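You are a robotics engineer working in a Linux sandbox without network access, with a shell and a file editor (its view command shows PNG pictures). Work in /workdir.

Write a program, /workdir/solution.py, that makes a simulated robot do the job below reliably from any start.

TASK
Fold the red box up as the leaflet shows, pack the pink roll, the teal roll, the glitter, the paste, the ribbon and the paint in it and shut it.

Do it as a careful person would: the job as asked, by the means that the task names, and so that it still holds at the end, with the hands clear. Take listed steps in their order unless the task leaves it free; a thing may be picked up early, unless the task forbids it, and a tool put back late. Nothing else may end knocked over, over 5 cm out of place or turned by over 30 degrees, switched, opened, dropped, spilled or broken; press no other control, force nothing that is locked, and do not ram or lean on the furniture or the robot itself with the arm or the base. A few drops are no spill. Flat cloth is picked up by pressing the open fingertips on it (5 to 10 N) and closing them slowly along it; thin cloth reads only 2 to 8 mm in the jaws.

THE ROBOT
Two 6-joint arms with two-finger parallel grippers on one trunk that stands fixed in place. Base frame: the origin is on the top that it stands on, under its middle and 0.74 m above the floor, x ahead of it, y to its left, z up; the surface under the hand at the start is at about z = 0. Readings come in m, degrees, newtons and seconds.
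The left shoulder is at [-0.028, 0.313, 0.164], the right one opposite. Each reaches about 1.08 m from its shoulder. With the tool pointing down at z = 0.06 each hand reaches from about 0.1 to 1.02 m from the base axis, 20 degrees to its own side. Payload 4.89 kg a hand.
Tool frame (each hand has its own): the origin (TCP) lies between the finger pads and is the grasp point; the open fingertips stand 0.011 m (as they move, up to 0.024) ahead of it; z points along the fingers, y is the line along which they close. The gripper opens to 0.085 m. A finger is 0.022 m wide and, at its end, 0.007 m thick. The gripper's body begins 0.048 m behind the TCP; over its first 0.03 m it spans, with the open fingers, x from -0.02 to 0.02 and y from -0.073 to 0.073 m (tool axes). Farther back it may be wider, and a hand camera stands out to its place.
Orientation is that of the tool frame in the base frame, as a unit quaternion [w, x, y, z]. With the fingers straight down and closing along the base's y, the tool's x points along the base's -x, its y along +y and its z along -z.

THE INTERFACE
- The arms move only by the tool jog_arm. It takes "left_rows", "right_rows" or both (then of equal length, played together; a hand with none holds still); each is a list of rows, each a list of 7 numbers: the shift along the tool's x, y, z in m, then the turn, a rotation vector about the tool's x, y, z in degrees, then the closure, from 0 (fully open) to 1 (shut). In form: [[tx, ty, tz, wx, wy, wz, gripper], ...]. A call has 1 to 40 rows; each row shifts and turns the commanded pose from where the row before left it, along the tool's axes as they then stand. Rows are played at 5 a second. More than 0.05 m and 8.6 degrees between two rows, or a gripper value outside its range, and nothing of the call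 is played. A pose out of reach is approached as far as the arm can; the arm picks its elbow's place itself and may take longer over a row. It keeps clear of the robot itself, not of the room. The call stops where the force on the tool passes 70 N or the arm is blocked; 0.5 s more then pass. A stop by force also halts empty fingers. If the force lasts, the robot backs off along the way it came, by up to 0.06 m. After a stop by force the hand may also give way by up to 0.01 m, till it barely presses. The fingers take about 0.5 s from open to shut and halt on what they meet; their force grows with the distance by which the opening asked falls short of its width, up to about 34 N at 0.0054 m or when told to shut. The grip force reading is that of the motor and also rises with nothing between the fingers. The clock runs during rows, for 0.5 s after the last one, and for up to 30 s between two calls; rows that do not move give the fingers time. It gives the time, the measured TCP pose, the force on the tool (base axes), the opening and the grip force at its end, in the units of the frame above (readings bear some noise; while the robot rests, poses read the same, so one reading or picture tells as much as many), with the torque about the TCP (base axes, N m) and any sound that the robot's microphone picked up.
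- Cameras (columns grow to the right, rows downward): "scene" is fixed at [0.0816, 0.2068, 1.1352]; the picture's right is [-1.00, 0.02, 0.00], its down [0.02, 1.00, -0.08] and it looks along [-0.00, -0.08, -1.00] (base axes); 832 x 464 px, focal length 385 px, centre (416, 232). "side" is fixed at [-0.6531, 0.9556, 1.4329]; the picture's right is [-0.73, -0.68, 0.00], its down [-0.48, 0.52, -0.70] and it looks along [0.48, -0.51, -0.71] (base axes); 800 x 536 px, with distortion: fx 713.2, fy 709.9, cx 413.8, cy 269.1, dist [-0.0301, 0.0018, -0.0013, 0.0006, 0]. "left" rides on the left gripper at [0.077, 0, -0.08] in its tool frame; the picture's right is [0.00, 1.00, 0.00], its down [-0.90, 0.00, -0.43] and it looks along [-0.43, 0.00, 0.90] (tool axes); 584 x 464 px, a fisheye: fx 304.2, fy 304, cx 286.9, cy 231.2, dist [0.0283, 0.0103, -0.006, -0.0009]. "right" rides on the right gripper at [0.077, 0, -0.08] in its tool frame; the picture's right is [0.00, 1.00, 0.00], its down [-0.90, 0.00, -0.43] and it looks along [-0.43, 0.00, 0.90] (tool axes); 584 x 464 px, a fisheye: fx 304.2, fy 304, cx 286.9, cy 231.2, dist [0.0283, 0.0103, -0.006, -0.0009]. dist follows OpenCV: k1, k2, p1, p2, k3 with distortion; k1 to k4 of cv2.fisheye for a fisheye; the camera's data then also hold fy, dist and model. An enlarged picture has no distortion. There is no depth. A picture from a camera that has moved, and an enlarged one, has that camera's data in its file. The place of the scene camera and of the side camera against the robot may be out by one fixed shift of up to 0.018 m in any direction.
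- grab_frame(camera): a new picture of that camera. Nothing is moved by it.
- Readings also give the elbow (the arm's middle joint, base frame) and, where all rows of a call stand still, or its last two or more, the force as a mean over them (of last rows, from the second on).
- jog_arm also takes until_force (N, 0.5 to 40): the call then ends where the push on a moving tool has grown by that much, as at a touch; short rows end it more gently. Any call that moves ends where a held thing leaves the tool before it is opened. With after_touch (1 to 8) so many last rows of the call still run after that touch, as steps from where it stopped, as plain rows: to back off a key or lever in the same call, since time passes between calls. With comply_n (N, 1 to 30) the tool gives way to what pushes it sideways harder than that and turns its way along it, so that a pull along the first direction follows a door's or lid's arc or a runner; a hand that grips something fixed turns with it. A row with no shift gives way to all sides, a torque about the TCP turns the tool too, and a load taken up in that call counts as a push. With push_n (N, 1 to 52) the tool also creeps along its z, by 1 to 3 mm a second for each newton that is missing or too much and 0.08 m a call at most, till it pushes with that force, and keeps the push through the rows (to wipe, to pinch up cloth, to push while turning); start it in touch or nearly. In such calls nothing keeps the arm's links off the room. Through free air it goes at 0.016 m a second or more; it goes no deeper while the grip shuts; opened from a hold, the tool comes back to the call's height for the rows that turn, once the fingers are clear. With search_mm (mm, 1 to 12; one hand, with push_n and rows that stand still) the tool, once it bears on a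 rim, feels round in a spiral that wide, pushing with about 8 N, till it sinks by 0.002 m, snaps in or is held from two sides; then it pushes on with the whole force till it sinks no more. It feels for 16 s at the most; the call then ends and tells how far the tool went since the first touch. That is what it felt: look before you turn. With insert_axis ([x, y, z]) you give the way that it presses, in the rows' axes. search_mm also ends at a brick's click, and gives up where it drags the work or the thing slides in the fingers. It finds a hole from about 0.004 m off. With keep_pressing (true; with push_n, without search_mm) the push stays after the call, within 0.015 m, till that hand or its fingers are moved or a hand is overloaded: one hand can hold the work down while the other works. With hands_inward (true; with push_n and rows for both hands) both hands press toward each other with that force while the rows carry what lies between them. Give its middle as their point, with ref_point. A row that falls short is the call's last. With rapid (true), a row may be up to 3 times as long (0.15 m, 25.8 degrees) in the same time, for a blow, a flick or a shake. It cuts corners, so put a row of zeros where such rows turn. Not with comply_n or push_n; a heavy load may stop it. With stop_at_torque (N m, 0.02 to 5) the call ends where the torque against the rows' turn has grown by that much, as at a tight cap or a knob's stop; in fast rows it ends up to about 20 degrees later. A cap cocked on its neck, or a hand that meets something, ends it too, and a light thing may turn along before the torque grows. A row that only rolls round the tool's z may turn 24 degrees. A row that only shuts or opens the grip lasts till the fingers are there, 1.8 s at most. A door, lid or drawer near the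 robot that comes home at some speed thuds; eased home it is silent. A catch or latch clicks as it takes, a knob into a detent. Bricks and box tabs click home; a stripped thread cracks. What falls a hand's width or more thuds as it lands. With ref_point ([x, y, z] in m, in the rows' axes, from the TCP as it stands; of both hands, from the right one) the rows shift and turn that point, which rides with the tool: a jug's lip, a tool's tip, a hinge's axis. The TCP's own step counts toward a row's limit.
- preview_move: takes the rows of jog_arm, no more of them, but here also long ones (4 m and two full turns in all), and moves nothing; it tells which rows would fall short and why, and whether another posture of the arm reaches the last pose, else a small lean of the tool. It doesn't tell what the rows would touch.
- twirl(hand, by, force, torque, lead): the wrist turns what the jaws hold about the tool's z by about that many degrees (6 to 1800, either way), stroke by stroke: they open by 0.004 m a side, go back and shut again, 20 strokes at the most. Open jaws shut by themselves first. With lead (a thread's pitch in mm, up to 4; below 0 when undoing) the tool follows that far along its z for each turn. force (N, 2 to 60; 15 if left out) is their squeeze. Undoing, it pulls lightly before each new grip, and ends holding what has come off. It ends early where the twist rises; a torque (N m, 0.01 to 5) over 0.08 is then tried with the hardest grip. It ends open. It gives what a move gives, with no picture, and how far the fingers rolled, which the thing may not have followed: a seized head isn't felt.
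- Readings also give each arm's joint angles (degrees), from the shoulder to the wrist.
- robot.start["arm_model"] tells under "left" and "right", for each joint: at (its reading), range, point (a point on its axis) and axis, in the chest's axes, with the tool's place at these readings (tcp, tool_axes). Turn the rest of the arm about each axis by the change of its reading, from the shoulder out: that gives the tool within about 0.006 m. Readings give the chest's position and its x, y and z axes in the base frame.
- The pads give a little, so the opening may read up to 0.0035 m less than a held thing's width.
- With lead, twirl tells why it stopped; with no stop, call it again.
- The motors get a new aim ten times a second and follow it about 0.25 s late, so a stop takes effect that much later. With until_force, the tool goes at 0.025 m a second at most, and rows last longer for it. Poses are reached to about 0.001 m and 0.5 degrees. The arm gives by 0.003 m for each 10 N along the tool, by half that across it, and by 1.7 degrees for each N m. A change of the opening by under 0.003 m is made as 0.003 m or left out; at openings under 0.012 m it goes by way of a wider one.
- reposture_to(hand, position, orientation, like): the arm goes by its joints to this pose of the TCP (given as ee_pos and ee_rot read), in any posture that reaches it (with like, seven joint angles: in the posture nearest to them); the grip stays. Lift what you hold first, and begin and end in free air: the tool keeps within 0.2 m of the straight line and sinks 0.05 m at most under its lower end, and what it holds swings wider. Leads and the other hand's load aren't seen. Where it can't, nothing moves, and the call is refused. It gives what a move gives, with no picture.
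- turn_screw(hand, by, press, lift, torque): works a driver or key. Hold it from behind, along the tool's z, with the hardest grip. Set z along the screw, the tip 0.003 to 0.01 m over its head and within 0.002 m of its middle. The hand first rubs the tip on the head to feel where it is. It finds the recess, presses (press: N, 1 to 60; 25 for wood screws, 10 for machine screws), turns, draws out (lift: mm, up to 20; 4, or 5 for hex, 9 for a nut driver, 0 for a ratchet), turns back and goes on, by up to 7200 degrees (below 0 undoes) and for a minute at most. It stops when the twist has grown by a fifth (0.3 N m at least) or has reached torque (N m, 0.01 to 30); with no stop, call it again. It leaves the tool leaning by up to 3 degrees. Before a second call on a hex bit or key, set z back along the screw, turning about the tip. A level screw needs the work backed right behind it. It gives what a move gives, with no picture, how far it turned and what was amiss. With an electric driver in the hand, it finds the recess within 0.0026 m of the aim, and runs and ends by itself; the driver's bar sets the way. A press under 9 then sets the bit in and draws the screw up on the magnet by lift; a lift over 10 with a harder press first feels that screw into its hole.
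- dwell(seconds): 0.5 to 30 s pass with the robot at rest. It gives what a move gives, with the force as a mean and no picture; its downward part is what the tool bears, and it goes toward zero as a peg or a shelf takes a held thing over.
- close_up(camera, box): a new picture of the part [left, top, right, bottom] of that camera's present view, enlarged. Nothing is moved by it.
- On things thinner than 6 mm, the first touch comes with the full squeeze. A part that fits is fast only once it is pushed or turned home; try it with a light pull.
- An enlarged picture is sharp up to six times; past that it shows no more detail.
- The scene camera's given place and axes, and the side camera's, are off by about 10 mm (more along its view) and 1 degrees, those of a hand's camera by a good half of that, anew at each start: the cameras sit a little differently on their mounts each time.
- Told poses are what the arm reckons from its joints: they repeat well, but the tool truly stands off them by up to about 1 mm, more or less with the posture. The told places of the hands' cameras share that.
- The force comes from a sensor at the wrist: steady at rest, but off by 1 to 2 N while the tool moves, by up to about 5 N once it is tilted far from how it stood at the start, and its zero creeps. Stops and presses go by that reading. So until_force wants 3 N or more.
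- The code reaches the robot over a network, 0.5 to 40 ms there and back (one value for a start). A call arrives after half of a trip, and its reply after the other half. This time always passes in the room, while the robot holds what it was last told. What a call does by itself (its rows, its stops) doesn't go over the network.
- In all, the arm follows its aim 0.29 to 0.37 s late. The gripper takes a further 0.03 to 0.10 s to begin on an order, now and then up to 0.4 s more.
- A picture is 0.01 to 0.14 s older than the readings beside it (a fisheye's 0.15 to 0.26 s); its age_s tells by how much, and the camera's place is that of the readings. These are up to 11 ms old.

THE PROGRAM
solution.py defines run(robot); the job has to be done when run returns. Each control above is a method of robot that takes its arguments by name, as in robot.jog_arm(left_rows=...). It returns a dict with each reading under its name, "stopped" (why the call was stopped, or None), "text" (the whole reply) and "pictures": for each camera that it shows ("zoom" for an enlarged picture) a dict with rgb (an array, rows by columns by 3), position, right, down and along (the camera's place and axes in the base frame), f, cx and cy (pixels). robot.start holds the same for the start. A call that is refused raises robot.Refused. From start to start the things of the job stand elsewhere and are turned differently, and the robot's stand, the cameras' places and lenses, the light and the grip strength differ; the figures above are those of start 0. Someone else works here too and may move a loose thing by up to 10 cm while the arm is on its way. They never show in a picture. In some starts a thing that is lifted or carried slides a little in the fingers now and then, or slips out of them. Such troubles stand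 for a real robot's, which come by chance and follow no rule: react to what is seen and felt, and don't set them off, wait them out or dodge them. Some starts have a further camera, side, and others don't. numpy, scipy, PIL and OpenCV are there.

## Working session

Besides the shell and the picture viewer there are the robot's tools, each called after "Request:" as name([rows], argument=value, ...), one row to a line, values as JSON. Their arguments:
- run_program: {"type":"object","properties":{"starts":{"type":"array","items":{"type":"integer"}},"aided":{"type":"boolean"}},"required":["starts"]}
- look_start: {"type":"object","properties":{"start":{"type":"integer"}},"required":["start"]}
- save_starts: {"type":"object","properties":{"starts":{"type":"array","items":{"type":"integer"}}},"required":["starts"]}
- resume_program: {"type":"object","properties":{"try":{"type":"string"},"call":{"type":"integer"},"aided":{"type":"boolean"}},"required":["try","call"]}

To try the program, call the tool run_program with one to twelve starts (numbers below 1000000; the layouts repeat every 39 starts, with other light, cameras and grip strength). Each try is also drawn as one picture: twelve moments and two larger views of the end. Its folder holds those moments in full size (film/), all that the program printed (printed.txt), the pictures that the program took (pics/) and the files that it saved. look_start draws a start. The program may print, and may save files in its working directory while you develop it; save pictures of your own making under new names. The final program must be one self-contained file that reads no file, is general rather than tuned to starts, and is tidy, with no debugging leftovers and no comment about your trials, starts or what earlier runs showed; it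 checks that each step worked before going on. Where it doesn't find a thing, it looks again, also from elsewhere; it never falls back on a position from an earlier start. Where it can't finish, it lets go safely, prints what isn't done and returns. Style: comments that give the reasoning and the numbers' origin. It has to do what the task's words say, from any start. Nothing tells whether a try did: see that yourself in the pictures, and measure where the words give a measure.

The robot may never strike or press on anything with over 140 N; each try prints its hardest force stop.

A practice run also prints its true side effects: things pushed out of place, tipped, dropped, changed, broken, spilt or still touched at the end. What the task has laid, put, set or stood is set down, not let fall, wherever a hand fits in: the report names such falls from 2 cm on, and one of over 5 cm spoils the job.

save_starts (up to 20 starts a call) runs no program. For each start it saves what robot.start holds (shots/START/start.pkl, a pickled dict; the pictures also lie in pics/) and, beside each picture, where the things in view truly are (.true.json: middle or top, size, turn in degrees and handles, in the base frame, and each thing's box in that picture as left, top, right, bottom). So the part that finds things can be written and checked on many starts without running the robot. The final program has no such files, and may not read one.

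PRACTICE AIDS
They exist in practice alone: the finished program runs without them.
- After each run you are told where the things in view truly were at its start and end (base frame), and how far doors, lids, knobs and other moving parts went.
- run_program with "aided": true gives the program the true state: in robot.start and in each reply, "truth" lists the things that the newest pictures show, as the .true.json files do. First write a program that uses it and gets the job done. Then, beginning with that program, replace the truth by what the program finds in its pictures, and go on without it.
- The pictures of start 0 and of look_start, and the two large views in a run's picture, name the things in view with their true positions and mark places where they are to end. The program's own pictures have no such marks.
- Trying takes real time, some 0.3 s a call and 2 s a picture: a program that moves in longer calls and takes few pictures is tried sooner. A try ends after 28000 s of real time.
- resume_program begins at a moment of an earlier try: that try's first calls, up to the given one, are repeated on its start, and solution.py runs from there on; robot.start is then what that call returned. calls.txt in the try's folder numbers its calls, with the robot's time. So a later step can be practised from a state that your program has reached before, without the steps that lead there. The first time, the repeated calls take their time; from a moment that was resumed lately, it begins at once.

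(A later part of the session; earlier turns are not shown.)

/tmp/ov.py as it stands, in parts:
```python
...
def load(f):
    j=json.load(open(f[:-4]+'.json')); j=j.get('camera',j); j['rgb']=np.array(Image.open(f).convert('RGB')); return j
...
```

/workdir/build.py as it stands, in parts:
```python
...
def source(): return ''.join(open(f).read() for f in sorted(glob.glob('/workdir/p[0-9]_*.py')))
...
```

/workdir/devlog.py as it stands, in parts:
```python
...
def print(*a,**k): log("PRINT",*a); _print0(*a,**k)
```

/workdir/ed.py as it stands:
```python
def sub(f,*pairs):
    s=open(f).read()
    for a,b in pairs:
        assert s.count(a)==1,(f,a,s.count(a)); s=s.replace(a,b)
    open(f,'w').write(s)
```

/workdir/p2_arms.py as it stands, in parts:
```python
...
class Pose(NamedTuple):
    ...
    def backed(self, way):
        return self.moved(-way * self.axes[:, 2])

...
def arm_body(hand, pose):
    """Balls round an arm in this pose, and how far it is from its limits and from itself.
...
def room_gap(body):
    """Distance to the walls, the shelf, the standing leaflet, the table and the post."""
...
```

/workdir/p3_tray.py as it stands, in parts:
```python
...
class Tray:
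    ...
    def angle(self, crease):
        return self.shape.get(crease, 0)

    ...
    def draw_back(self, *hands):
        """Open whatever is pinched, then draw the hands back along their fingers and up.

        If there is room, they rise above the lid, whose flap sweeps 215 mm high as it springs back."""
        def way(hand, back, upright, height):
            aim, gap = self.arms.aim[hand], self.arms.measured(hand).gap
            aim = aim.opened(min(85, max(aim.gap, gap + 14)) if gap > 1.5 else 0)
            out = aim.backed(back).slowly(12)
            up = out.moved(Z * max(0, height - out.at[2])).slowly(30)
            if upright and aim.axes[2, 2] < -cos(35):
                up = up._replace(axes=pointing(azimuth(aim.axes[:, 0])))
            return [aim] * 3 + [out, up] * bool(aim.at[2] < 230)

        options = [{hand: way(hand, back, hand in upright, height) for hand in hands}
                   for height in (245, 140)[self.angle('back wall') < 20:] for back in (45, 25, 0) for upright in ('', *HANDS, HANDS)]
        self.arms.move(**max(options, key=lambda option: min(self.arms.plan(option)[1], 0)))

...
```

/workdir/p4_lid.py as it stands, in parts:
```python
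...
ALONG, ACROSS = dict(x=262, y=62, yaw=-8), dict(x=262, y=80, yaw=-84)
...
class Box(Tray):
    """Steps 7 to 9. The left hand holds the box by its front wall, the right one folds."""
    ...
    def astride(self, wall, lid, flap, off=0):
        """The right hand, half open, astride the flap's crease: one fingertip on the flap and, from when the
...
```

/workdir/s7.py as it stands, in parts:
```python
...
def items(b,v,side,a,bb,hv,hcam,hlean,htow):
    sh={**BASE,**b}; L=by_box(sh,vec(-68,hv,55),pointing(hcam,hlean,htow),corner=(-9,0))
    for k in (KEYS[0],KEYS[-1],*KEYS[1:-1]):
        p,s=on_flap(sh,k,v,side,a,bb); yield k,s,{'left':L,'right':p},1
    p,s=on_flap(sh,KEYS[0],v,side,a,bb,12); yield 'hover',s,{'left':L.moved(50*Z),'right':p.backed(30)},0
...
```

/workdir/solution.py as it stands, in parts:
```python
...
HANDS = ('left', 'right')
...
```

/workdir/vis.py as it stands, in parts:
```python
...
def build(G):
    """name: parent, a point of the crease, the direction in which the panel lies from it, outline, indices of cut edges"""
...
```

```bash
cd /workdir; cat devlog.py build.py t6.py t5.py lg.sh; cat /tmp/rf.py
```

```text
# ---- development only
import sys as _sys, pickle as _pickle, builtins as _b, os as _os
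_SHORT={'left side':'Ls','right side':'Rs','right back ear':'Rb','left back ear':'Lb','right front ear':'Rf','left front ear':'Lf','front wall':'F','wall top':'T','inner wall':'I','back wall':'B','lid':'Lid','flap':'Fl','right wing':'Rw','left wing':'Lw'}
_LOG=open('log.txt','w'); _TRUTH={}; _CALLS=[0]
def log(*a): _b.print(*a,file=_LOG,flush=True)
def _fm(v): return '('+' '.join('%.1f'%x for x in v)+')'
def _where():
    f=_sys._getframe(2)
    while f.f_code.co_name in('go','move','wait','look','_move','note','<listcomp>','begin','track','let_up','travel','steer','spy','set_down','lead'): f=f.f_back
    return '%s:%d'%(f.f_code.co_name,f.f_lineno)
_note0=Arms.note
def _note(self,reply):
    self.reply=reply; _CALLS[0]+=1; s=_JOB[0].shape; R=turn(Z,s['yaw']); out=[]
    for h in HANDS:
        m=self.measured(h); f=self.force(h); tip=m.at+m.axes[:,2]*tip_ahead(m.gap)
        out.append('%s%s F%s w%.1f'%(h[0],_fm((tip-vec(s['x'],s['y'],0))@R),_fm(f@R),m.gap))
    ex=[l for l in reply['text'].split('head pan')[-1].split('\n')[1:] if 'stops so far' not in l and 'joints allow' not in l and not l.startswith(('left_','right_','chest','time')) and not l.startswith('stopped in') and l.strip()]
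    ex+=[l for l in reply['text'].split('\n') if 'out of reach' in l]
    log('#%d %.0fs'%(_CALLS[0],reply['time']),_where(),' | '.join(out),' / '.join(ex)[:120],('STOP '+reply['stopped'][:100]) if reply['stopped'] else '')
    _note0(self,reply)
Arms.note=_note
def _view(self,hand):
    r=self.robot.grab_frame(camera=hand); _CALLS[0]+=1; _RAW[0]=r.get('truth') or []
    for t in r.get('truth') or []: _TRUTH[t['name'].replace('red box ','').replace('lid wing','wing').replace('lid flap','flap')+('%d'%(len([k for k in _TRUTH if k.startswith('roll')])) if t['name']=='roll' else '')]=t
    if _sys._getframe(1).f_code.co_name not in('gauge','look','<listcomp>','survey','calibrate','seek','spy'): log('  #%d SEE'%_CALLS[0],hand,' '.join('%s=%.0f'%(k,_TRUTH[n]['now']) for n,k in _SHORT.items() if n in _TRUTH)); _TRUTH.clear()
    return View(r['pictures'][hand],self.cameras[hand])
Tray.view=_view
_fit0=fit; _AGREE=[0,0]
def fit(*a,**k):
    r=_fit0(*a,**k); _AGREE[:]=r[1],r[0]; return r
_track0=Tray.track
def _track(self,views,unknown=(),*a,**k):
    ok=_track0(self,views,unknown,*a,**k); s=self.shape; b=_TRUTH.get('red box')
    log('  #%d LOOK'%_CALLS[0],_where(),'ok' if ok else 'BAD',_AGREE[0],'%.2f'%np.concatenate([v.clashes(_AGREE[1],10) for v in views]).mean(),'%.1f %.1f %.1f'%(s['x'],s['y'],s['yaw']),'[%.0f %.0f %.0f]'%(b['centre'][0]*1000,b['centre'][1]*1000,b['yaw']+90) if b else '',
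        ' '.join('%s=%.0f%s'%(k,s.get(n,0),'[%.0f]'%_TRUTH[n]['now'] if n in _TRUTH else '') for n,k in _SHORT.items() if n in ', '.join(unknown).split(', ') or s.get(n) or abs(_TRUTH.get(n,{}).get('now',0))>2))
    _TRUTH.clear(); _pickle.dump((s,{h:(c.gain,c.mount) for h,c in self.cameras.items()},self.arms.aim and {h:tuple(p) for h,p in self.arms.aim.items()}),open('state_%d.pkl'%_CALLS[0],'wb'))
    return ok
Tray.track=_track
_JOB=[None]; _init0=Tray.__init__
def _init(self,robot): _JOB[0]=self; _init0(self,robot)
Tray.__init__=_init
def resumed(cls,robot,start,calls,state=None,shape=None):
    """a job in the middle of an earlier try"""
    _CALLS[0]=calls; r=robot.start
    if 'left_ee_pos' not in r or 'left_grip_width' not in r: r=robot.dwell(seconds=0.5); _CALLS[0]+=1
    class P:
        def __getattr__(s,k): return getattr(robot,k)
    p=P(); p.start=dict(r,pictures=_pickle.load(open('/workdir/shots/%d/start.pkl'%(start%39),'rb'))['pictures']); j=cls(p)
    for h in HANDS:
        if j.arms.aim[h].gap<11: j.arms.aim[h]=j.arms.aim[h].opened(0)
    if state:
        j.shape,c,aim=_pickle.load(open('/workdir/runs/'+state,'rb'))
        for h in HANDS: j.cameras[h].gain,j.cameras[h].mount=c[h]
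    else:
        for h,m in _pickle.load(open('/workdir/mount1.pkl','rb')).items(): j.cameras[h].mount=m
    if shape: j.shape={**j.shape,**shape}
    return j
def truth(j,cams=('left',)):
    for c in cams:
        r=j.robot.grab_frame(camera=c); _CALLS[0]+=1
        for t in r.get('truth') or []: _TRUTH[t['name'].replace('red box ','').replace('lid wing','wing').replace('lid flap','flap')]=t
    b=_TRUTH.get('red box')
    log('     #%d TRUE'%_CALLS[0],'[%.0f %.0f %.0f]'%(b['centre'][0]*1000,b['centre'][1]*1000,b['yaw']+90) if b else '',' '.join('%s=%.0f'%(k,_TRUTH[n]['now']) for n,k in _SHORT.items() if n in _TRUTH and abs(_TRUTH[n]['now'])>1)); _TRUTH.clear()
def at_state(cls,robot,run,call,keep=()):
    j=resumed(cls,robot,int(run.split('start')[1]),call,'%s/state_%d.pkl'%(run,call))
    for h in keep: j.arms.aim[h]=Pose(*_pickle.load(open('/workdir/runs/%s/state_%d.pkl'%(run,call),'rb'))[2][h])
    return j

if 'find' in globals():
    _find0=find; _RAW=[[]]; _like0=likeness; _SC=[0]
    def likeness(*a): _SC[0]=_like0(*a); return _SC[0]
    def find(view,good,near,reach,least):
        s=_find0(view,good,near,reach,least); n=next(n for n in GOODS if GOODS[n]==good)
        T=[vec(*t['centre'])*1000 for t in _RAW[0] if t['name']==n.split()[-1]]
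        log('   FIND',n,'%.2f'%_SC[0][36:-36,36:-36].max(),s and _fm([*s.at,s.yaw]),'true',[_fm(t) for t in T]); return s

_print0=_b.print
def print(*a,**k): log("PRINT",*a); _print0(*a,**k)
"""build.py [tail]: join the parts (and a development tail) into solution.py"""
import sys,glob
def source(): return ''.join(open(f).read() for f in sorted(glob.glob('/workdir/p[0-9]_*.py')))
if __name__=='__main__':
    s=source()
    if len(sys.argv)>1: s+='\n\n'+open('/workdir/devlog.py').read()+'\n'+open(sys.argv[1]).read()
    open('/workdir/solution.py','w').write(s)
def T(j,cams=('left','right','scene')):
    for c in cams:
        r=j.robot.grab_frame(camera=c); _CALLS[0]+=1
        for t in r.get('truth') or []: _TRUTH[t['name'].replace('red box ','').replace('lid wing','wing').replace('lid flap','flap')]=t
    log('     TRUE',' '.join('%s=%.1f'%(k,_TRUTH[n]['now']) for n,k in _SHORT.items() if n in _TRUTH and abs(_TRUTH[n]['now'])>1)); _TRUTH.clear()
def run(robot):
    j=resumed(Job,robot,55,256,'054_start55/state_255.pkl'); a=j.arms; j.locked=j.calibrated=True
    a.aim['left']=a.aim['left'].opened(0).moved(-a.force('left')/vec(5,5,3.3))
    a.aim['right']=j.astride(*j.lid(),12)
    T(j,('side','scene') if 'side' in _pickle.load(open('/workdir/shots/16/start.pkl','rb'))['pictures'] and 0 else ('scene',))
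    try: j.tuck()
    except Trouble as t: print(t)
    j.withdraw(); j.survey(LID_ANGLES); T(j)
    j.ensure(lambda:j.closed,j.shut,LID_ANGLES); print('closed',j.closed)
CASES={244.2:('054_start52',117,108),271.3:('054_start46',131,123),247.4:('054_start53',118,109),267.6:('052_start34',135,126),234.2:('052_start36',115,106)}
def setup(robot):
    t=min(CASES,key=lambda k:abs(k-robot.start['time'])); run_,call,st=CASES[t]
    j=resumed(Job,robot,int(run_[-2:]),call,'%s/state_%d.pkl'%(run_,st)); a=j.arms
    a.aim['left']=a.aim['left'].opened(6.5)
    f=a.force('right'); a.aim['right']=a.aim['right'].opened(0).moved(-f/vec(5,5,3.3))
    log('CASE',run_); return j,a
def T(j,cams=('left','right')):
    for c in cams:
        r=j.robot.grab_frame(camera=c); _CALLS[0]+=1
        for t in r.get('truth') or []: _TRUTH[t['name'].replace('red box ','')]=t
    b=_TRUTH.get('red box')
    log('     TRUE',b and b['centre'],' '.join('%s=%.1f'%(k,_TRUTH[n]['now']) for n,k in _SHORT.items() if n in _TRUTH and abs(_TRUTH[n]['now'])>1)); _TRUTH.clear()
def run(robot):
    j,a=setup(robot)
    L,R=a.aim['left'],a.aim['right']
    log(a.reply['left_grasp_force'])
    for g in (9.6,):
        a.go('left',L.opened(g),rest=2); log(g,a.reply['left_grasp_force']); T(j)
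    if 'click' in a.heard: return
    a.wait(1); T(j)
#!/bin/sh
sed 's/ \(Rb\|Lb\|Lf\|Rf\|Ls\|Rs\)=[0-9]*\(\[[-0-9]*\]\)\?//g' | cut -c1-${1:-180}
import re,sys,glob
for run in sorted(sum([glob.glob('/workdir/runs/%s_start*'%r) for r in sys.argv[1:]],[])):
    L=open(run+'/log.txt').read().split('\n')
    idx=[i for i,l in enumerate(L) if 'roll_front' in l or 'raise_front' in l]
    if not idx: continue
    seg=L[idx[0]:idx[-1]+1]
    print('==',run.split('/')[-1])
    out=[]
    prevlook=[l for l in L[:idx[0]+3] if 'LOOK' in l][-1]
    print('   ',' '.join(re.findall(r'(?:Ls|Rs|Lf|Rf)=-?\d+(?:\[-?\d+\])?',prevlook)))
    for l in seg:
        m=re.match(r'#\d+ \d+s (\w+):(\d+) l\((\S+) (\S+) (\S+)\) F\((\S+) (\S+) (\S+)\) w(\S+) \| r\((\S+) (\S+) (\S+)\) F\((\S+) (\S+) (\S+)\) w\S+(.*)',l)
        if m and m[1]=='press' and 'click' in m[16]: out.append('pressCLICK')
        elif m and m[1]=='roll_front':
            out.append('%s:%s,%s F%.0f,%.0f w%.0f%s%s'%(m[2][-2:],m[3],m[5],float(m[6]),float(m[8]),float(m[9]),' R%.0f'%float(m[15]) if abs(float(m[10])+67)<8 else '',' CLICK%d'%m[16].count('click') if 'click' in m[16] else ''))
        elif 'LOOK' in l and 'roll_front' in l:
            t=' '.join(re.findall(r'\b(?:F|T|I|Ls|Rs|Lf|Rf)=-?\d+(?:\[-?\d+\])?',l))
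            if len(out)>2: print('   ',' | '.join([o for o in out if not o.startswith('x')])); print('      ->',t)
            out=[]
        elif 'PRINT' in l:
            print('   ',' | '.join([o for o in out if not o.startswith('x')])); out=[]; print('      !!',l[20:70])
```

```bash
cd /workdir; python3 - <<'E'
from ed import sub
sub('p3_tray.py',("""        options = [{hand: way(hand, back, hand in upright, height) for hand in hands}
                   for height in (245, 140)[self.angle('back wall') < 20:] for back in (45, 25, 0) for upright in ('', *HANDS, HANDS)]
""","""        heights = (140,) if self.angle('back wall') < 20 else (245, 140)
        options = [{hand: way(hand, back, hand in upright, height) for hand in hands}
                   for height in heights for back in (45, 25, 0) for upright in ('', *HANDS, HANDS)]
"""))
E
python3 build.py t6.py; python3 -m pyflakes solution.py 2>&1 | head; python3 -c "import solution"; ls runs | tail -5
```

```text
python3.13: No module named pyflakes
055_start52
056_start52
057_start53
058_start55
059_start55
```

Request:
resume_program(try="054_start55", call=256, aided=true)

```text
start 55: the program crashed; ended at 743 s after 59 calls; force stops 0; side effects: none; picture: runs/060_start55/film.png
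truly, at the start (base frame, m): red box middle [0.154, 0.094, 0.002], turned -83.0 degrees; roll middle [0.071, -0.129, 0.017], turned -103.0 degrees; red box inside top [0.156, 0.094, 0.003], turned -83.0 degrees; roll middle [0.054, -0.203, 0.017], turned -103.0 degrees; glitter middle [0.141, -0.145, 0.018], turned -103.0 degrees; paste middle [0.124, -0.219, 0.018], turned -103.0 degrees; ribbon middle [0.211, -0.162, 0.017], turned -103.0 degrees; paint middle [0.194, -0.236, 0.017], turned -103.0 degrees; crimper leaflet middle [0.634, -0.15, 0.633], turned -90.0 degrees; red box right lid wing middle [0.357, 0.016, 0.002], turned to 0.0 degrees (shut 90.0, open 0.0); red box right back ear middle [0.263, -0.006, 0.002], turned to 0.0 degrees (shut 90.0, open 0.0); board of kit goods middle [0.132, -0.182, 0.004], turned -103.0 degrees; red box lid middle [0.342, 0.116, 0.002], turned to 0.0 degrees (shut 90.0, open 0.0); red box lid flap middle [0.429, 0.126, 0.002], turned to 0.0 degrees (shut 90.0, open 0.0); red box back wall middle [0.25, 0.105, 0.002], turned to -0.0 degrees (shut 90.0, open 0.0); red box right side middle [0.167, -0.018, 0.002], turned to -0.0 degrees (shut 90.0, open 0.0)
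truly, at the end (base frame, m): red box middle [0.263, 0.06, 0.002], turned -98.0 degrees; roll middle [0.272, 0.115, 0.012], turned 159.0 degrees; red box inside top [0.265, 0.06, 0.003], turned -98.0 degrees; roll middle [0.255, 0.007, 0.012], turned -52.0 degrees; glitter middle [0.233, 0.095, 0.013], turned -96.0 degrees; paste middle [0.226, 0.039, 0.013], turned -96.0 degrees; ribbon middle [0.311, 0.088, 0.012], turned -94.0 degrees; paint middle [0.308, 0.027, 0.012], turned -100.0 degrees; red box lid flap middle [0.463, 0.031, 0.147], turned to 51.1 degrees (shut 90.0, open 0.0); red box right lid wing middle [0.397, -0.043, 0.094], turned to 89.0 degrees (shut 90.0, open 0.0); red box wall top middle [0.195, 0.07, 0.054], turned to 74.5 degrees (shut 90.0, open 0.0); red box inner wall middle [0.199, 0.069, 0.029], turned to 104.4 degrees (shut 90.0, open 0.0); red box front wall middle [0.192, 0.07, 0.027], turned to 89.7 degrees (shut 90.0, open 0.0); red box left front ear middle [0.204, 0.127, 0.028], turned to 89.6 degrees (shut 90.0, open 0.0); red box lid middle [0.421, 0.037, 0.078], turned to 13.5 degrees (shut 90.0, open 0.0); red box left side middle [0.275, 0.146, 0.027], turned to 88.6 degrees (shut 90.0, open 0.0)
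truly, parts that move: red box right lid wing turns from 90 (shut) to 0 (open) degrees: 0 at the start, 0 to 150.7 on the way, 89 at the end; red box right back ear turns from 90 (shut) to 0 (open) degrees: 0 at the start, 0 to 88.2 on the way, 88 at the end; red box lid turns from 90 (shut) to 0 (open) degrees: 0 at the start, -0.3 to 40.5 on the way, 13.5 at the end; red box lid flap turns from 90 (shut) to 0 (open) degrees: 0 at the start, -26.7 to 98.5 on the way, 51.1 at the end; red box back wall turns from 90 (shut) to 0 (open) degrees: -0 at the start, -0 to 45.1 on the way, 44.3 at the end; red box right side turns from 90 (shut) to 0 (open) degrees: -0 at the start, -0 to 91.1 on the way, 90.9 at the end; red box wall top turns from 90 (shut) to 0 (open) degrees: 77.7 at the start, 74.5 to 77.8 on the way, 74.5 at the end; red box front wall turns from 90 (shut) to 0 (open) degrees: 90.5 at the start, 89.6 to 90.6 on the way, 89.7 at the end
a wing does not go in
trying again: there is no room for the arms
trying again: an arm was stopped: stopped in row 17 (right hand): the arm was blocked; the commanded pose is now the measured one
trying again: an arm was stopped: stopped in row 7 (right hand): the arm was blocked; the commanded pose is now the measured one
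trying again: an arm was stopped: stopped in row 3 (right hand): the arm was blocked; the commanded pose is now the measured one
Traceback (most recent call last):
  File "solution.py", line 1462, in run
    j.ensure(lambda:j.closed,j.shut,LID_ANGLES); print('closed',j.closed)
    ~~~~~~~~^^^^^^^^^^^^^^^^^^^^^^^^^^^^^^^^^^^
  File "solution.py", line 666, in ensure
    raise Trouble(f'it did not work in {tries} tries')
<run_path>.Trouble: it did not work in 4 tries
```

```bash
cd /workdir; cat runs/060_start55/log.txt | ./lg.sh 200
```

```text
     TRUE.7.5 F=90.5 T=77.7 I=101.3 Fl=55.7 Rw=84.6
#258 577s tuck:1043 l(-75.8 48.8 53.2) F(-3.5 3.7 21.8) w0.0 | r(-17.7 -22.6 141.2) F(8.1 -1.1 23.2) w35.5  
#259 584s tuck:1044 l(-75.0 48.0 53.1) F(-6.0 3.9 19.7) w0.0 | r(241.8 -21.9 127.3) F(-1.1 1.1 0.5) w31.9  
PRINT a wing does not go in
#260 587s draw_back:648 l(-82.7 54.5 116.5) F(-0.5 0.3 -1.5) w0.0 | r(258.7 -44.2 165.4) F(-1.0 1.1 0.4) w46.1  
#261 592s survey:611 l(6.2 -40.4 229.1) F(-0.4 0.1 -0.4) w85.0 | r(228.5 -286.2 217.0) F(0.0 1.1 0.4) w30.0  
  #262 LOOK survey:614 ok 162 0.04 269.9 58.5 -9.6 [271 58 -10] F=90 T=81[78] I=99[101] B=89 Lid=89[18] Fl=85[56] Rw=82[82] Lw=86[86]
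     TRUE.1.2 T=77.7 I=101.3 Lid=18.2 Fl=55.9 Rw=82.4 Lw=86.1
#266 602s take:947 l(-67.9 -0.3 109.7) F(0.1 -0.1 0.0) w30.0 | r(231.1 -283.4 126.7) F(0.5 0.6 0.8) w30.0  
  #267 LOOK take:948 ok 108 0.04 269.6 57.4 -9.5 [271 58 -10] F=90[90] T=81[78] I=99[101] B=101[45] Lid=77 Fl=85 Rw=82 Lw=86
#268 606s take:950 l(-67.7 0.0 18.3) F(-0.0 0.6 -0.3) w9.6 | r(230.5 -282.9 126.7) F(0.6 0.5 1.0) w30.0  
PRINT trying again: there is no room for the arms
#269 610s draw_back:648 l(-67.6 -0.2 222.4) F(-0.2 0.1 -0.5) w23.5 | r(230.2 -283.0 223.1) F(0.2 1.2 0.1) w43.9  
#270 616s survey:611 l(7.3 -37.0 231.3) F(-0.6 0.4 -0.3) w84.7 | r(230.0 -283.0 217.2) F(-0.1 0.6 0.2) w30.0  
  #271 LOOK survey:614 BAD 43 0.08 433.6 83.4 28.5 [271 58 -9] F=90 T=81[76] I=99[103] B=101 Lid=77[18] Fl=85[56] Rw=82[82] Lw=86[86]
  #271 LOOK survey:614 ok 163 0.00 269.8 58.8 -9.7  F=90 T=81 I=99 B=44 Lid=18 Fl=55 Rw=82 Lw=86
#272 630s take:947 l(-67.7 -0.1 110.9) F(0.2 0.2 -0.2) w29.5 | r(231.2 -283.5 126.8) F(0.3 0.5 0.8) w30.0  
  #273 LOOK take:948 ok 88 0.00 269.8 57.6 -9.4 [271 58 -9] F=90[90] T=81[76] I=99[103] B=44[44] Lid=18 Fl=55 Rw=81 Lw=86
#274 634s take:950 l(-67.8 -0.1 20.5) F(-0.9 0.1 1.4) w9.6 | r(229.4 -283.7 126.8) F(0.3 0.5 0.8) w30.0  
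#275 639s fold_pinched:993 l(-67.8 -0.2 20.5) F(-1.0 0.2 3.4) w9.1 | r(112.0 -92.5 187.7) F(-0.4 0.8 1.1) w30.0  
  #277 LOOK fold_pinched:995 ok 137 0.00 270.5 60.9 -9.2 [271 58 -9] F=90[90] T=81[76] I=99[104] B=45 Lid=17 Fl=55[56] Rw=76[82] Lw=85
#278 643s fold_pinched:996 l(-68.1 -3.1 20.5) F(-0.9 0.5 0.6) w9.6 | r(127.8 -89.6 139.5) F(-0.3 -0.0 1.6) w3.1  
#279 648s fold_pinched:1004 l(-68.5 -2.1 21.5) F(-2.5 5.2 3.5) w9.6 | r(137.3 -53.8 135.4) F(4.2 -6.0 1.9) w4.1  
#280 652s fold_pinched:1005 l(-68.6 -2.0 21.6) F(-2.4 5.5 3.3) w9.6 | r(137.3 -54.0 135.4) F(4.5 -6.3 1.9) w4.1  
#281 655s fold_pinched:1006 l(-68.4 -2.6 20.5) F(-1.3 1.2 -0.3) w9.6 | r(125.8 -81.1 141.0) F(0.6 0.6 2.0) w3.1  
#282 657s fold_pinched:1008 l(-68.2 -2.7 20.5) F(-0.6 0.7 -0.4) w9.6 | r(114.0 -80.7 180.2) F(0.2 1.4 0.8) w16.1  
  #284 LOOK fold_pinched:1011 ok 110 0.02 270.7 61.4 -9.1 [271 59 -9] F=90[90] T=81[76] I=99[104] B=45 Lid=17 Fl=-8[-6] Rw=82[89] Lw=86
#285 666s bring:1017 l(-68.2 -3.3 20.5) F(-0.6 0.3 -0.4) w9.1 | r(228.6 -288.5 126.4) F(-0.6 1.5 0.8) w30.0  
#286 669s carry:979 l(-32.4 82.5 20.4) F(-0.8 0.1 -0.7) w9.6 | r(228.5 -288.4 126.4) F(-0.4 1.4 0.9) w30.0  
#287 672s fold_pinched:993 l(-68.7 -3.0 20.4) F(-0.3 -1.0 -0.4) w9.6 | r(111.6 86.5 188.4) F(0.4 0.7 0.9) w30.0  
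  #289 LOOK fold_pinched:995 ok 150 0.00 257.9 80.4 -83.9 [259 81 -84] F=90[90] T=81[76] I=99[104] B=45 Lid=16 Fl=-4[-6] Rw=89 Lw=86[86]
#290 676s fold_pinched:996 l(-67.6 1.1 20.4) F(0.4 -0.7 -0.1) w9.1 | r(126.8 84.4 139.9) F(-0.8 1.3 0.2) w2.9  
#291 681s fold_pinched:1004 l(-67.7 0.7 20.9) F(-0.6 -3.2 1.5) w9.6 | r(139.0 54.0 133.8) F(-0.6 2.1 2.7) w3.6  
#292 685s fold_pinched:1005 l(-67.7 0.7 20.9) F(-1.0 -3.0 1.4) w9.6 | r(139.0 54.1 133.7) F(-0.4 2.2 2.6) w3.6  
#293 688s fold_pinched:1006 l(-67.6 1.0 20.4) F(-0.9 -0.7 1.4) w9.6 | r(128.8 81.1 139.5) F(-0.6 0.1 1.4) w2.9  
#294 690s fold_pinched:1008 l(-67.5 1.0 20.4) F(-0.3 -0.5 -0.4) w9.1 | r(117.2 80.5 180.1) F(-0.6 1.5 0.3) w16.1  
  #296 LOOK fold_pinched:1011 ok 149 0.01 257.3 80.0 -84.1 [259 80 -84] F=90[90] T=81[76] I=99[104] B=44 Lid=16 Fl=-4[-6] Rw=89 Lw=91[90]
#297 698s fold_pinched:993 l(-67.8 1.4 20.4) F(0.1 -0.0 -0.5) w9.1 | r(206.8 -2.2 200.4) F(-0.4 0.7 -0.2) w30.0  
  #299 LOOK fold_pinched:995 ok 126 0.00 258.9 80.0 -83.9 [259 80 -84] F=90[90] T=81[76] I=99[104] B=48 Lid=11[17] Fl=-4[-6] Rw=90 Lw=89
#300 702s fold_pinched:996 l(-68.0 0.2 20.4) F(0.3 -0.5 -0.4) w9.1 | r(188.8 -40.1 172.3) F(-1.0 0.8 -0.1) w2.9  
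#301 707s fold_pinched:1004 l(-67.9 -0.0 20.3) F(1.4 -1.2 -0.4) w9.6 | r(172.3 -39.7 149.0) F(0.5 4.5 -1.5) w3.1  
#302 711s fold_pinched:1005 l(-67.9 0.1 20.3) F(1.2 -1.3 -0.4) w9.6 | r(172.2 -39.7 148.9) F(0.7 4.5 -1.7) w3.1  
#303 714s fold_pinched:1006 l(-67.7 0.2 20.4) F(0.6 -0.8 -0.1) w9.6 | r(171.7 -39.7 169.6) F(-0.9 3.2 -1.7) w2.9  
#304 716s fold_pinched:1008 l(-67.9 0.3 20.3) F(-0.0 -0.3 1.4) w9.6 | r(160.5 -8.6 195.6) F(0.8 2.0 -0.9) w16.1  
  #306 LOOK fold_pinched:1011 ok 106 0.00 260.5 80.3 -84.0 [259 80 -84] F=90[90] T=81[76] I=99[104] B=44 Lid=14[16] Fl=59[56] Rw=90 Lw=89
#307 725s bring:1017 l(-67.9 -1.6 20.3) F(0.4 -0.2 -0.2) w9.1 | r(358.5 153.2 126.6) F(-1.7 0.4 0.8) w30.0  
#308 728s carry:979 l(4.2 -66.6 20.3) F(-0.3 -0.1 -0.2) w9.6 | r(358.5 153.2 126.6) F(-1.6 0.5 0.6) w30.0  
#309 730s let_go:957 l(-67.5 -2.3 120.7) F(-0.3 0.1 -0.7) w24.5 | r(231.3 -292.9 126.6) F(0.1 1.5 0.8) w30.0  
#310 735s shut:1078 l(-76.1 49.6 106.2) F(-0.5 -0.3 -1.0) w0.0 | r(212.2 -44.4 201.0) F(-1.5 1.8 0.3) w32.9  STOP stopped in row 17 (right hand): the arm was blocked; the commanded pose is now the mea
PRINT trying again: an arm was stopped: stopped in row 17 (right hand): the arm was blocked; the commanded pose is now the measured one
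#311 737s draw_back:648 l(-76.0 49.4 116.7) F(-0.3 -0.0 -1.4) w0.0 | r(213.1 -45.3 202.7) F(-1.2 2.3 1.1) w46.8  
#312 740s survey:611 l(-40.4 13.1 171.3) F(0.1 -0.2 -0.8) w85.0 | r(190.1 -66.7 201.5) F(-1.2 0.6 0.6) w30.0  STOP stopped in row 7 (right hand): the arm was blocked; the commanded pose is now the mea
PRINT trying again: an arm was stopped: stopped in row 7 (right hand): the arm was blocked; the commanded pose is now the measured one
#313 742s draw_back:648 l(-40.5 13.2 171.1) F(-0.2 -0.0 -0.4) w85.0 | r(190.5 -67.0 202.8) F(-1.0 0.7 0.3) w43.9  
#314 743s survey:611 l(-36.6 10.4 174.0) F(-0.2 -0.1 -0.1) w85.0 | r(181.3 -74.7 200.4) F(-0.7 1.5 0.4) w30.0  STOP stopped in row 3 (right hand): the arm was blocked; the commanded pose is now the me
PRINT trying again: an arm was stopped: stopped in row 3 (right hand): the arm was blocked; the commanded pose is now the measured one
```

View /workdir/runs/060_start55/film.png

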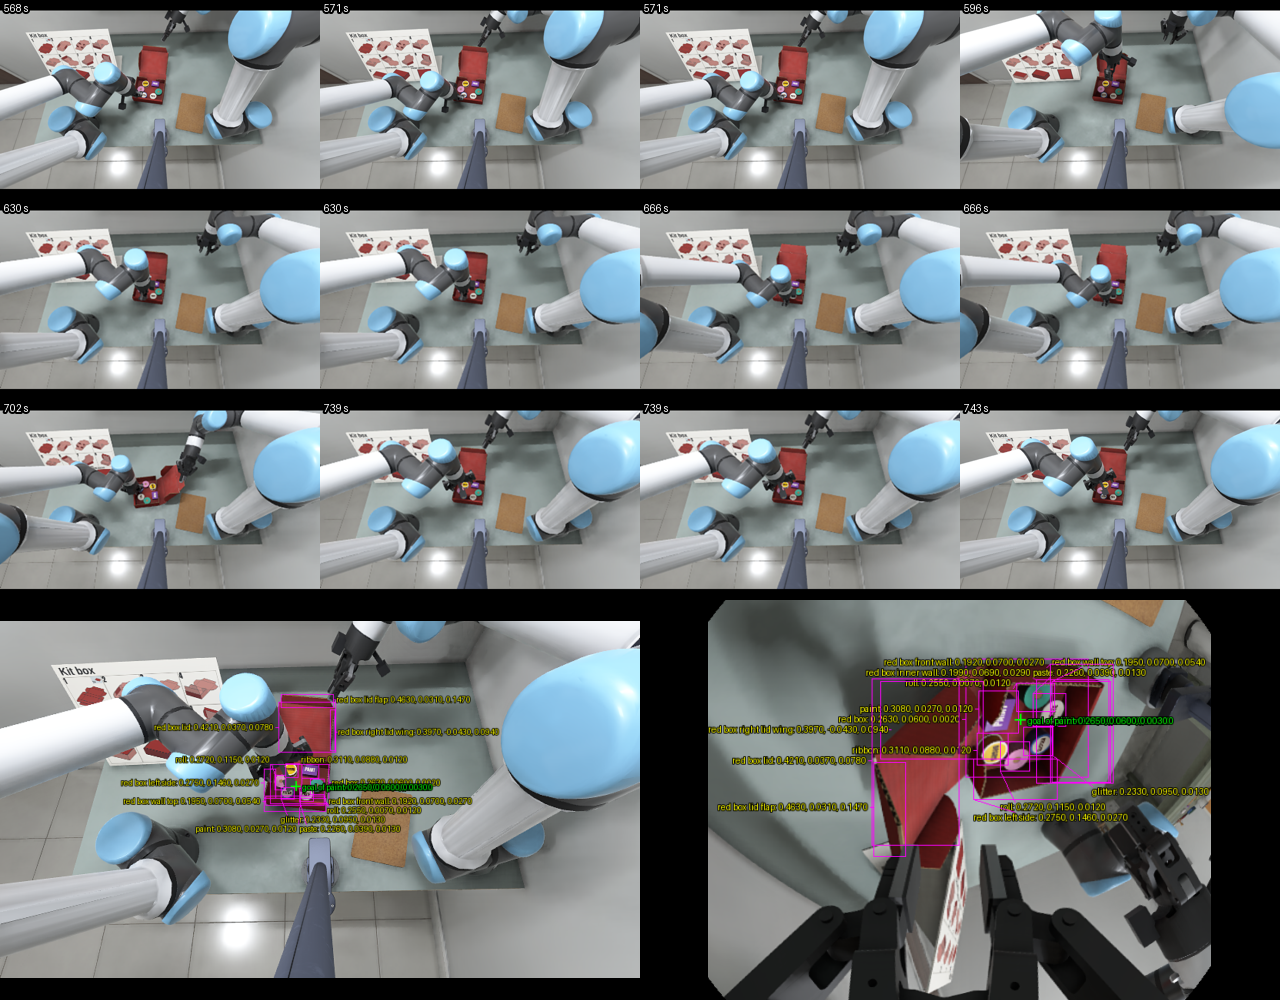

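```bash
cd /workdir; ls runs/060_start55/film runs/060_start55 | head -60; ls runs/060_start55/pics | tail -20; grep -n "shut:\|tuck:" runs/054_start55/log.txt | ./lg.sh 200 | head
```

```text
runs/060_start55:
calls.txt
film
film.png
log.txt
pics
printed.txt
solution.py
state_262.pkl
state_267.pkl
state_271.pkl
state_273.pkl
state_277.pkl
state_284.pkl
state_289.pkl
state_296.pkl
state_299.pkl
state_306.pkl

runs/060_start55/film:
00_568s.png
01_571s.png
02_571s.png
03_596s.png
04_630s.png
05_630s.png
06_666s.png
07_666s.png
08_702s.png
09_739s.png
10_739s.png
11_743s.png
329_left.json
329_left.png
330_right.json
330_right.png
335_left.json
335_left.png
336_right.json
336_right.png
342_left.json
342_left.png
343_right.json
343_right.png
345_left.json
345_left.png
346_right.json
346_right.png
353_left.json
353_left.png
354_right.json
354_right.png
266:#253 568s shut:1046 l(-77.2 49.0 103.6) F(-0.5 -0.2 -0.7) w0.0 | r(270.7 -41.1 158.6) F(-1.3 0.7 0.1) w32.9  
267:  #255 LOOK shut:1047 ok 253 0.02 270.9 60.1 -9.4 [270 59 -9] F=90[90] T=81[78] I=99[101] B=37 Lid=1[-0] Fl=55[56] Rw=82[85] Lw=86
269:#257 579s tuck:1023 l(-76.2 49.0 54.0) F(-2.7 1.3 2.6) w0.0 | r(-22.4 -23.6 134.3) F(0.6 -5.4 8.1) w35.5  STOP stopped in row 33 (right hand): the force on the tool passed its limit at 73 N (the r
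281:#265 611s shut:1046 l(-76.6 49.1 103.3) F(-0.3 0.6 -0.3) w0.0 | r(-38.3 -41.1 150.3) F(0.0 0.8 0.2) w0.0  
282:  #267 LOOK shut:1047 BAD 31 0.10 432.2 -37.1 26.0 [279 -108 33] F=90 T=81 I=99 B=108[42] Lid=62[18] Fl=81[27] Rw=82[81] Lw=86[86]
```

View /workdir/runs/060_start55/film/09_739s.png

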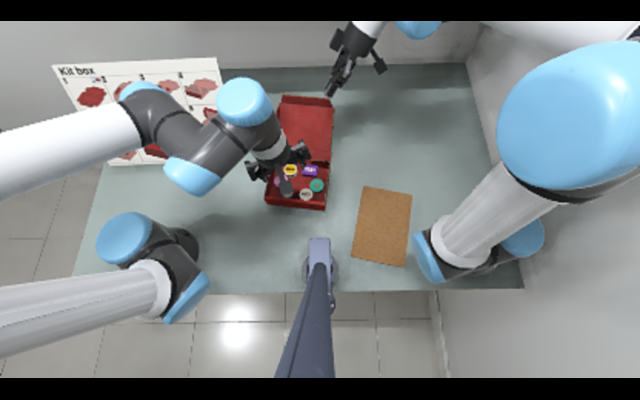

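```bash
cd /workdir; tail -12 runs/060_start55/calls.txt | cut -c1-400; python3 - <<'E'
import pickle,numpy as np,build
exec(build.source())
s,c,aim=pickle.load(open('runs/060_start55/state_306.pkl','rb'))
print({k:round(float(v),1) for k,v in s.items()})
class R: pass
j=Box.__new__(Box); j.shape={**s,**ALONG}
for lid in (0,8,14,20):
  for bw in (37,44,50):
    j.shape.update({'lid':lid,'back wall':bw})
    p=j.astride(*j.lid(),12).backed(40)
    body,spare=arm_body('right',p)
    print(lid,bw,p.at.round(),p.axes[:,2].round(2),'spare',round(spare),'room',round(room_gap(body)), body[:,0].max().round(), )
E
```

```text
304 713.7 s jog_arm
305 716.2 s jog_arm
306 716.2 s grab_frame
307 716.2 s grab_frame
308 724.6 s jog_arm
309 727.9 s jog_arm
310 730.4 s jog_arm
311 734.7 s jog_arm
312 737.0 s jog_arm
313 739.5 s jog_arm
314 741.9 s jog_arm
315 743.2 s jog_arm
{'x': 260.5, 'y': 80.3, 'yaw': -84.0, 'left side': 89.0, 'left front ear': 90.0, 'left back ear': 88.0, 'right side': 89.0, 'right front ear': 90.0, 'right back ear': 80.0, 'wall top': 81.0, 'front wall': 90.0, 'inner wall': 99.0, 'pitch': 0.0, 'back wall': 44.4, 'right wing': 90.5, 'lid': 14.0, 'left wing': 89.0, 'flap': 58.6}
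0 37 [528. -28. 179.] [-0.3   0.52 -0.8 ] spare 111 room 19 607.0
0 44 [511. -25. 198.] [-0.3   0.52 -0.8 ] spare 111 room 10 589.0
0 50 [494. -23. 212.] [-0.3   0.52 -0.8 ] spare 110 room 2 573.0
8 37 [513. -26. 195.] [-0.3   0.52 -0.8 ] spare 111 room 12 591.0
8 44 [494. -23. 212.] [-0.3   0.52 -0.8 ] spare 110 room 2 572.0
8 50 [476. -20. 225.] [-0.3   0.52 -0.8 ] spare 110 room -3 554.0
14 37 [500. -24. 206.] [-0.3   0.52 -0.8 ] spare 110 room 8 578.0
14 44 [480. -21. 221.] [-0.3   0.52 -0.8 ] spare 110 room -1 558.0
14 50 [461. -18. 232.] [-0.3   0.52 -0.8 ] spare 109 room -10 539.0
20 37 [486. -22. 215.] [-0.3   0.52 -0.8 ] spare 110 room 2 564.0
20 44 [465. -19. 228.] [-0.3   0.52 -0.8 ] spare 110 room -7 543.0
20 50 [445. -16. 237.] [-0.3   0.52 -0.8 ] spare 109 room -16 523.0
```

```bash
cd /workdir; cat /tmp/c.py; echo ------; cat /tmp/t.py | head -60; echo -----; cat /tmp/w.py | head -40
```

```text
import sys,os; sys.path.insert(0,'/workdir'); os.chdir('/workdir')
from dry3 import *
g=Box.shut.__globals__; g['truth']=lambda *a:None
Arms.wait=lambda s,t:None
for x,y,B,L in((262,62,35,8),(258,55,52,50),(262,62,95,66),(262,62,95,80)):
    print(x,y)
    cam=172
    r=Fake(S0); j=J[0]=Job(r); j.shape=dict(T,x=x,y=y,yaw=-8,**{'back wall':B,'lid':L,'flap':56,'left wing':84,'right wing':84})
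    j.arms.aim={'left':Pose(vec(x,y,140)-77*pointing(cam)[:,0],pointing(cam),70),'right':WAITING}
    j.shut()
------
import sys,os; sys.path.insert(0,'/workdir'); os.chdir('/workdir')
from dry2 import *

Tray.to_bench=lambda s:None
for dx,dy,da in((0,0,0),(-5,0,1),(-10,0,0),(10,0,0),(0,10,0),(0,-10,0),(0,0,4),(0,0,-4)):
    LOG.clear(); r=Fake(S0); j=Tray(r); j.shape=dict(x=274+dx,y=50+dy,yaw=-8+da); j.arms.aim={h:p for h,p in j.drag_tips(j.shape,HOVER).items()}
    EXPECT['side']=74
    tray(j); print((dx,dy,da),[r for r in sorted(LOG,key=lambda r:r[4])[:4]])
-----
import sys,os; sys.path.insert(0,'/workdir'); os.chdir('/workdir')
from dry3 import *
import time
s,c,aim=pickle.load(open('runs/050_start16/state_133.pkl','rb'))
r=Fake(S0); j=J[0]=Job(r); j.shape=s; j.arms.aim={h:Pose(*aim[h]) for h in HANDS}
Arms.measured=lambda s,h: s.aim[h].opened(9.3 if h=='left' and s.aim[h].gap==0 else s.aim[h].gap)
j.withdraw(); t=time.time()
j.arms.travel(left=[Pose(vec(270,20,240),pointing(250),85)],right=[Pose(vec(450,-260,240),pointing(-40))]); print(time.time()-t)
j.shape=dict(T,x=268,y=51,yaw=-9); j.arms.aim={'left':j.finger((-67.5,5,106),pointing(90)),'right':j.finger((35,25,106),pointing(0,22,0))}
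Arms.wait=lambda s,t:None
Arms.measured=lambda s,h: s.aim[h].opened((9.3 if h=='left' else 3) if s.aim[h].gap==0 else s.aim[h].gap)
j.fold_pinched('right wing',150)
```

```bash
cd /workdir; cat dry3.py dry2.py dry.py 2>/dev/null | head -90
```

```text
from s5 import *
import dry2
EXPECT.update({'wing':88,'back wall':45,'flap':74})
class F2(Fake): pass
Box.holding=lambda s: s.arms.aim['left'].gap==0 and s.arms.aim['left'].at[2]<70
def _look(self,hands=HANDS,unknown=(),**k):
    for n in unknown:
        if n=='back wall' and self.angle(n)>20: self.shape[n]=BREST[0]
Tray.look=_look; import os; BREST=[int(os.environ.get("B",40))]; J=[0]
_m=Arms.move
def move(self,rest=0,limit=None,**ways):
    import sys
    rows,room=self.plan(ways); f=sys._getframe(1)
    while f.f_code.co_name in('go','press','begin','_press','_swing','let_up','travel'): f=f.f_back
    name=f.f_code.co_name; ln=f.f_lineno
    if name=='steer': name='steer<'+f.f_back.f_code.co_name; ln=f.f_back.f_lineno
    w=min(((*gaps(r),i) for i,r in enumerate(rows))); c={h:min((*card_gap(env.hand(r[h]),J[0].shape),i) for i,r in enumerate(rows)) for h in ways if not name.startswith('steer')}
    if name.startswith('steer<carry'):
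        sh=sys._getframe(1).f_locals['shapes']; c={'right':min((*card_gap(env.hand(rows[0]['right']),s),i) for i,s in enumerate(sh)),'card':min((*flat_gap(s),i) for i,s in enumerate(sh))}
    print('%-22s %d rows %2d guard %3d | %3d %-8s @%d |'%(name,ln,len(rows),room,*w),' '.join('%s %d%s@%d'%(h[0],*x) for h,x in c.items()))
    self.aim=dict(rows[-1]); self.robot.t+=0.5+0.2*(len(rows)+rest)
Arms.move=move
if __name__=='__main__':
    r=Fake(S0); j=J[0]=Box(r); j.shape=dict(T,x=279,y=51,yaw=-7)
    j.arms.aim={'left':j.finger((-67.5,5,106),pointing(90)),'right':j.finger((35,25,106),pointing(0,22,0))}
    j.fold_pinched('right wing',150); j.fold_pinched('left wing',150); j.fold_pinched('flap',125); j.squeeze_flap(); j.shape['flap']=102; j.shut(); print(r.t)
"""dry run of the final parts: all moves are taken as done"""
import build,pickle
exec(build.source())
S0=pickle.load(open('/workdir/shots/1/start.pkl','rb'))
class Fake:
    def __init__(s,start): s.start=dict(start,text='',stopped=None); s.t=0
    def jog_arm(s,**k): s.t+=0.5+0.2*len(k.get('left_rows') or k['right_rows']); return s.start
    def dwell(s,seconds): s.t+=seconds+0.5; return s.start
LOG=[]
import env
WHICH=[slice(None)]
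def gaps(row):
    out=[]; B={}
    for h,p in row.items():
        b,sp=arm_body(h,p); H=env.hand(p); A=B[h]=np.vstack([b[b[:,3]>41],H]); x,y,z,r=A.T
        out+=[(sp,h[0]+' joint'),(between(A,POST),h[0]+' post'),(env.leaf(A,WHICH[0]).min(),h[0]+' leaf'),(env.board(H,WHICH[0]).min()+BOARD_OK[0],h[0]+' board'),
              ((y+540-r).min(),h[0]+' wallR'),((735-x-r).min(),h[0]+' wallF'),((np.hypot(np.maximum(520-x,0),np.maximum(470-z,0))-r).min(),h[0]+' shelf'),(H[48:,2].min()+20,h[0]+' table')]
    if len(B)>1: out.append((between(*B.values()),'arms'))
    return min(out)
BOARD_OK=[0]
def _move(self,rest=0,limit=None,**ways):
    import sys
    rows,room=self.plan(ways); f=sys._getframe(1)
    while f.f_code.co_name in('go','press','begin','_press','_swing','let_up','travel'): f=f.f_back
    if rows:
        w=min(map(gaps,rows[::-1])); LOG.append((round(w[0]),w[1],f.f_code.co_name,f.f_lineno,round(room))); self.aim=dict(rows[-1]); self.trace+=rows
    self.robot.t+=0.5+0.2*(len(rows)+rest)
Arms.move=_move; Arms.trace=[]; Arms.note=lambda s,r:None
def _press(self,touching,force,**others):
    self.arms.move(2,**others,**{h:[p.moved(5*Z).slowly(25),p.moved(-Z*0).slowly(1.5)] for h,p in touching.items()})
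def _swing(self,hand,peg,depth,push,angle):
    self.arms.go(hand,peg(depth+4,0),rest=14); self.arms.go(hand,*[peg(depth*cos(a),depth*sin(a)) for a in range(1,angle+1,6)])
EXPECT={'inner wall':8,'side':78,'ear':82,'wall top':14,'front wall':48,'back wall':40,'wing':87,'flap':76,'lid':0}
Tray.view=lambda *a:None; Tray.track=lambda *a,**k:True; search=lambda v,s,*a:s
def _look(self,hands=HANDS,unknown=(),**k):
    for n in unknown: self.shape[n]=next(v for k,v in EXPECT.items() if n.endswith(k))
Tray.press=_press; Tray.swing_up=_swing; Tray.look=_look
def report(n=3):
    by={}
    for r in LOG: by.setdefault(r[2],[]).append(r)
    for k,v in by.items(): print('  ',k,[(r[0],r[1],r[3]) for r in sorted(v)[:n]],'guard',min(r[4] for r in v))
def tray(j):
    for h in HANDS: j.fold_side(h)
    for e,s in(('front','left'),('front','right'),('back','right'),('back','left')): j.fold_ear(s,e)
    j.raise_front()
def card(shape):
    P=place(frames(shape),EDGE_OF,EDGE_AT); return np.c_[P,0*P[:,0]]
if __name__=='__main__':
    for k in range(39):
        LOG.clear(); WHICH[0]=slice(k,k+1); r=Fake(pickle.load(open(f'shots/{k}/start.pkl','rb'))); j=Tray(r); j.shape=s0=dict(zip(('x','y','yaw'),env.BOX[k]))
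        c=[card(s) for s in sweep(s0,10,**BENCH)]; c0=card(s0)
        j.calibrate(); j.to_bench(); min(LOG)[0]<18 and print(k,env.BOX[k],min(LOG),'card leaf %.0f->%.0f board %.0f->%.0f'%(env.leaf(c0,WHICH[0])[0],min(env.leaf(x,WHICH[0])[0] for x in c),env.board(c0,WHICH[0])[0],min(env.board(x,WHICH[0])[0] for x in c)))
    LOG.clear(); WHICH[0]=slice(None); tray(j); report(4)
"""run a dev plan without the simulator: every move is taken as done; prints the tightest clearances"""
import pickle,builtins,numpy as np,dev,kin
from dev import *
class Fake:
    def __init__(s,poses):
        s.start={'time':0,'text':'','stopped':None}
        for h,(p,R) in poses.items():
            q=Rot.from_matrix(R).as_quat(); s.start.update({h+'_ee_pos':p/1000,h+'_ee_rot':[q[3],*q[:3]],h+'_grip_width':0,h+'_wrist_force':[0,0,0]})
    def jog_arm(s,**k): s.start['time']+=0.5+0.2*len(k.get('left_rows') or k['right_rows']); return s.start
    def dwell(s,seconds): s.start['time']+=seconds; return s.start
def rig(poses):
```

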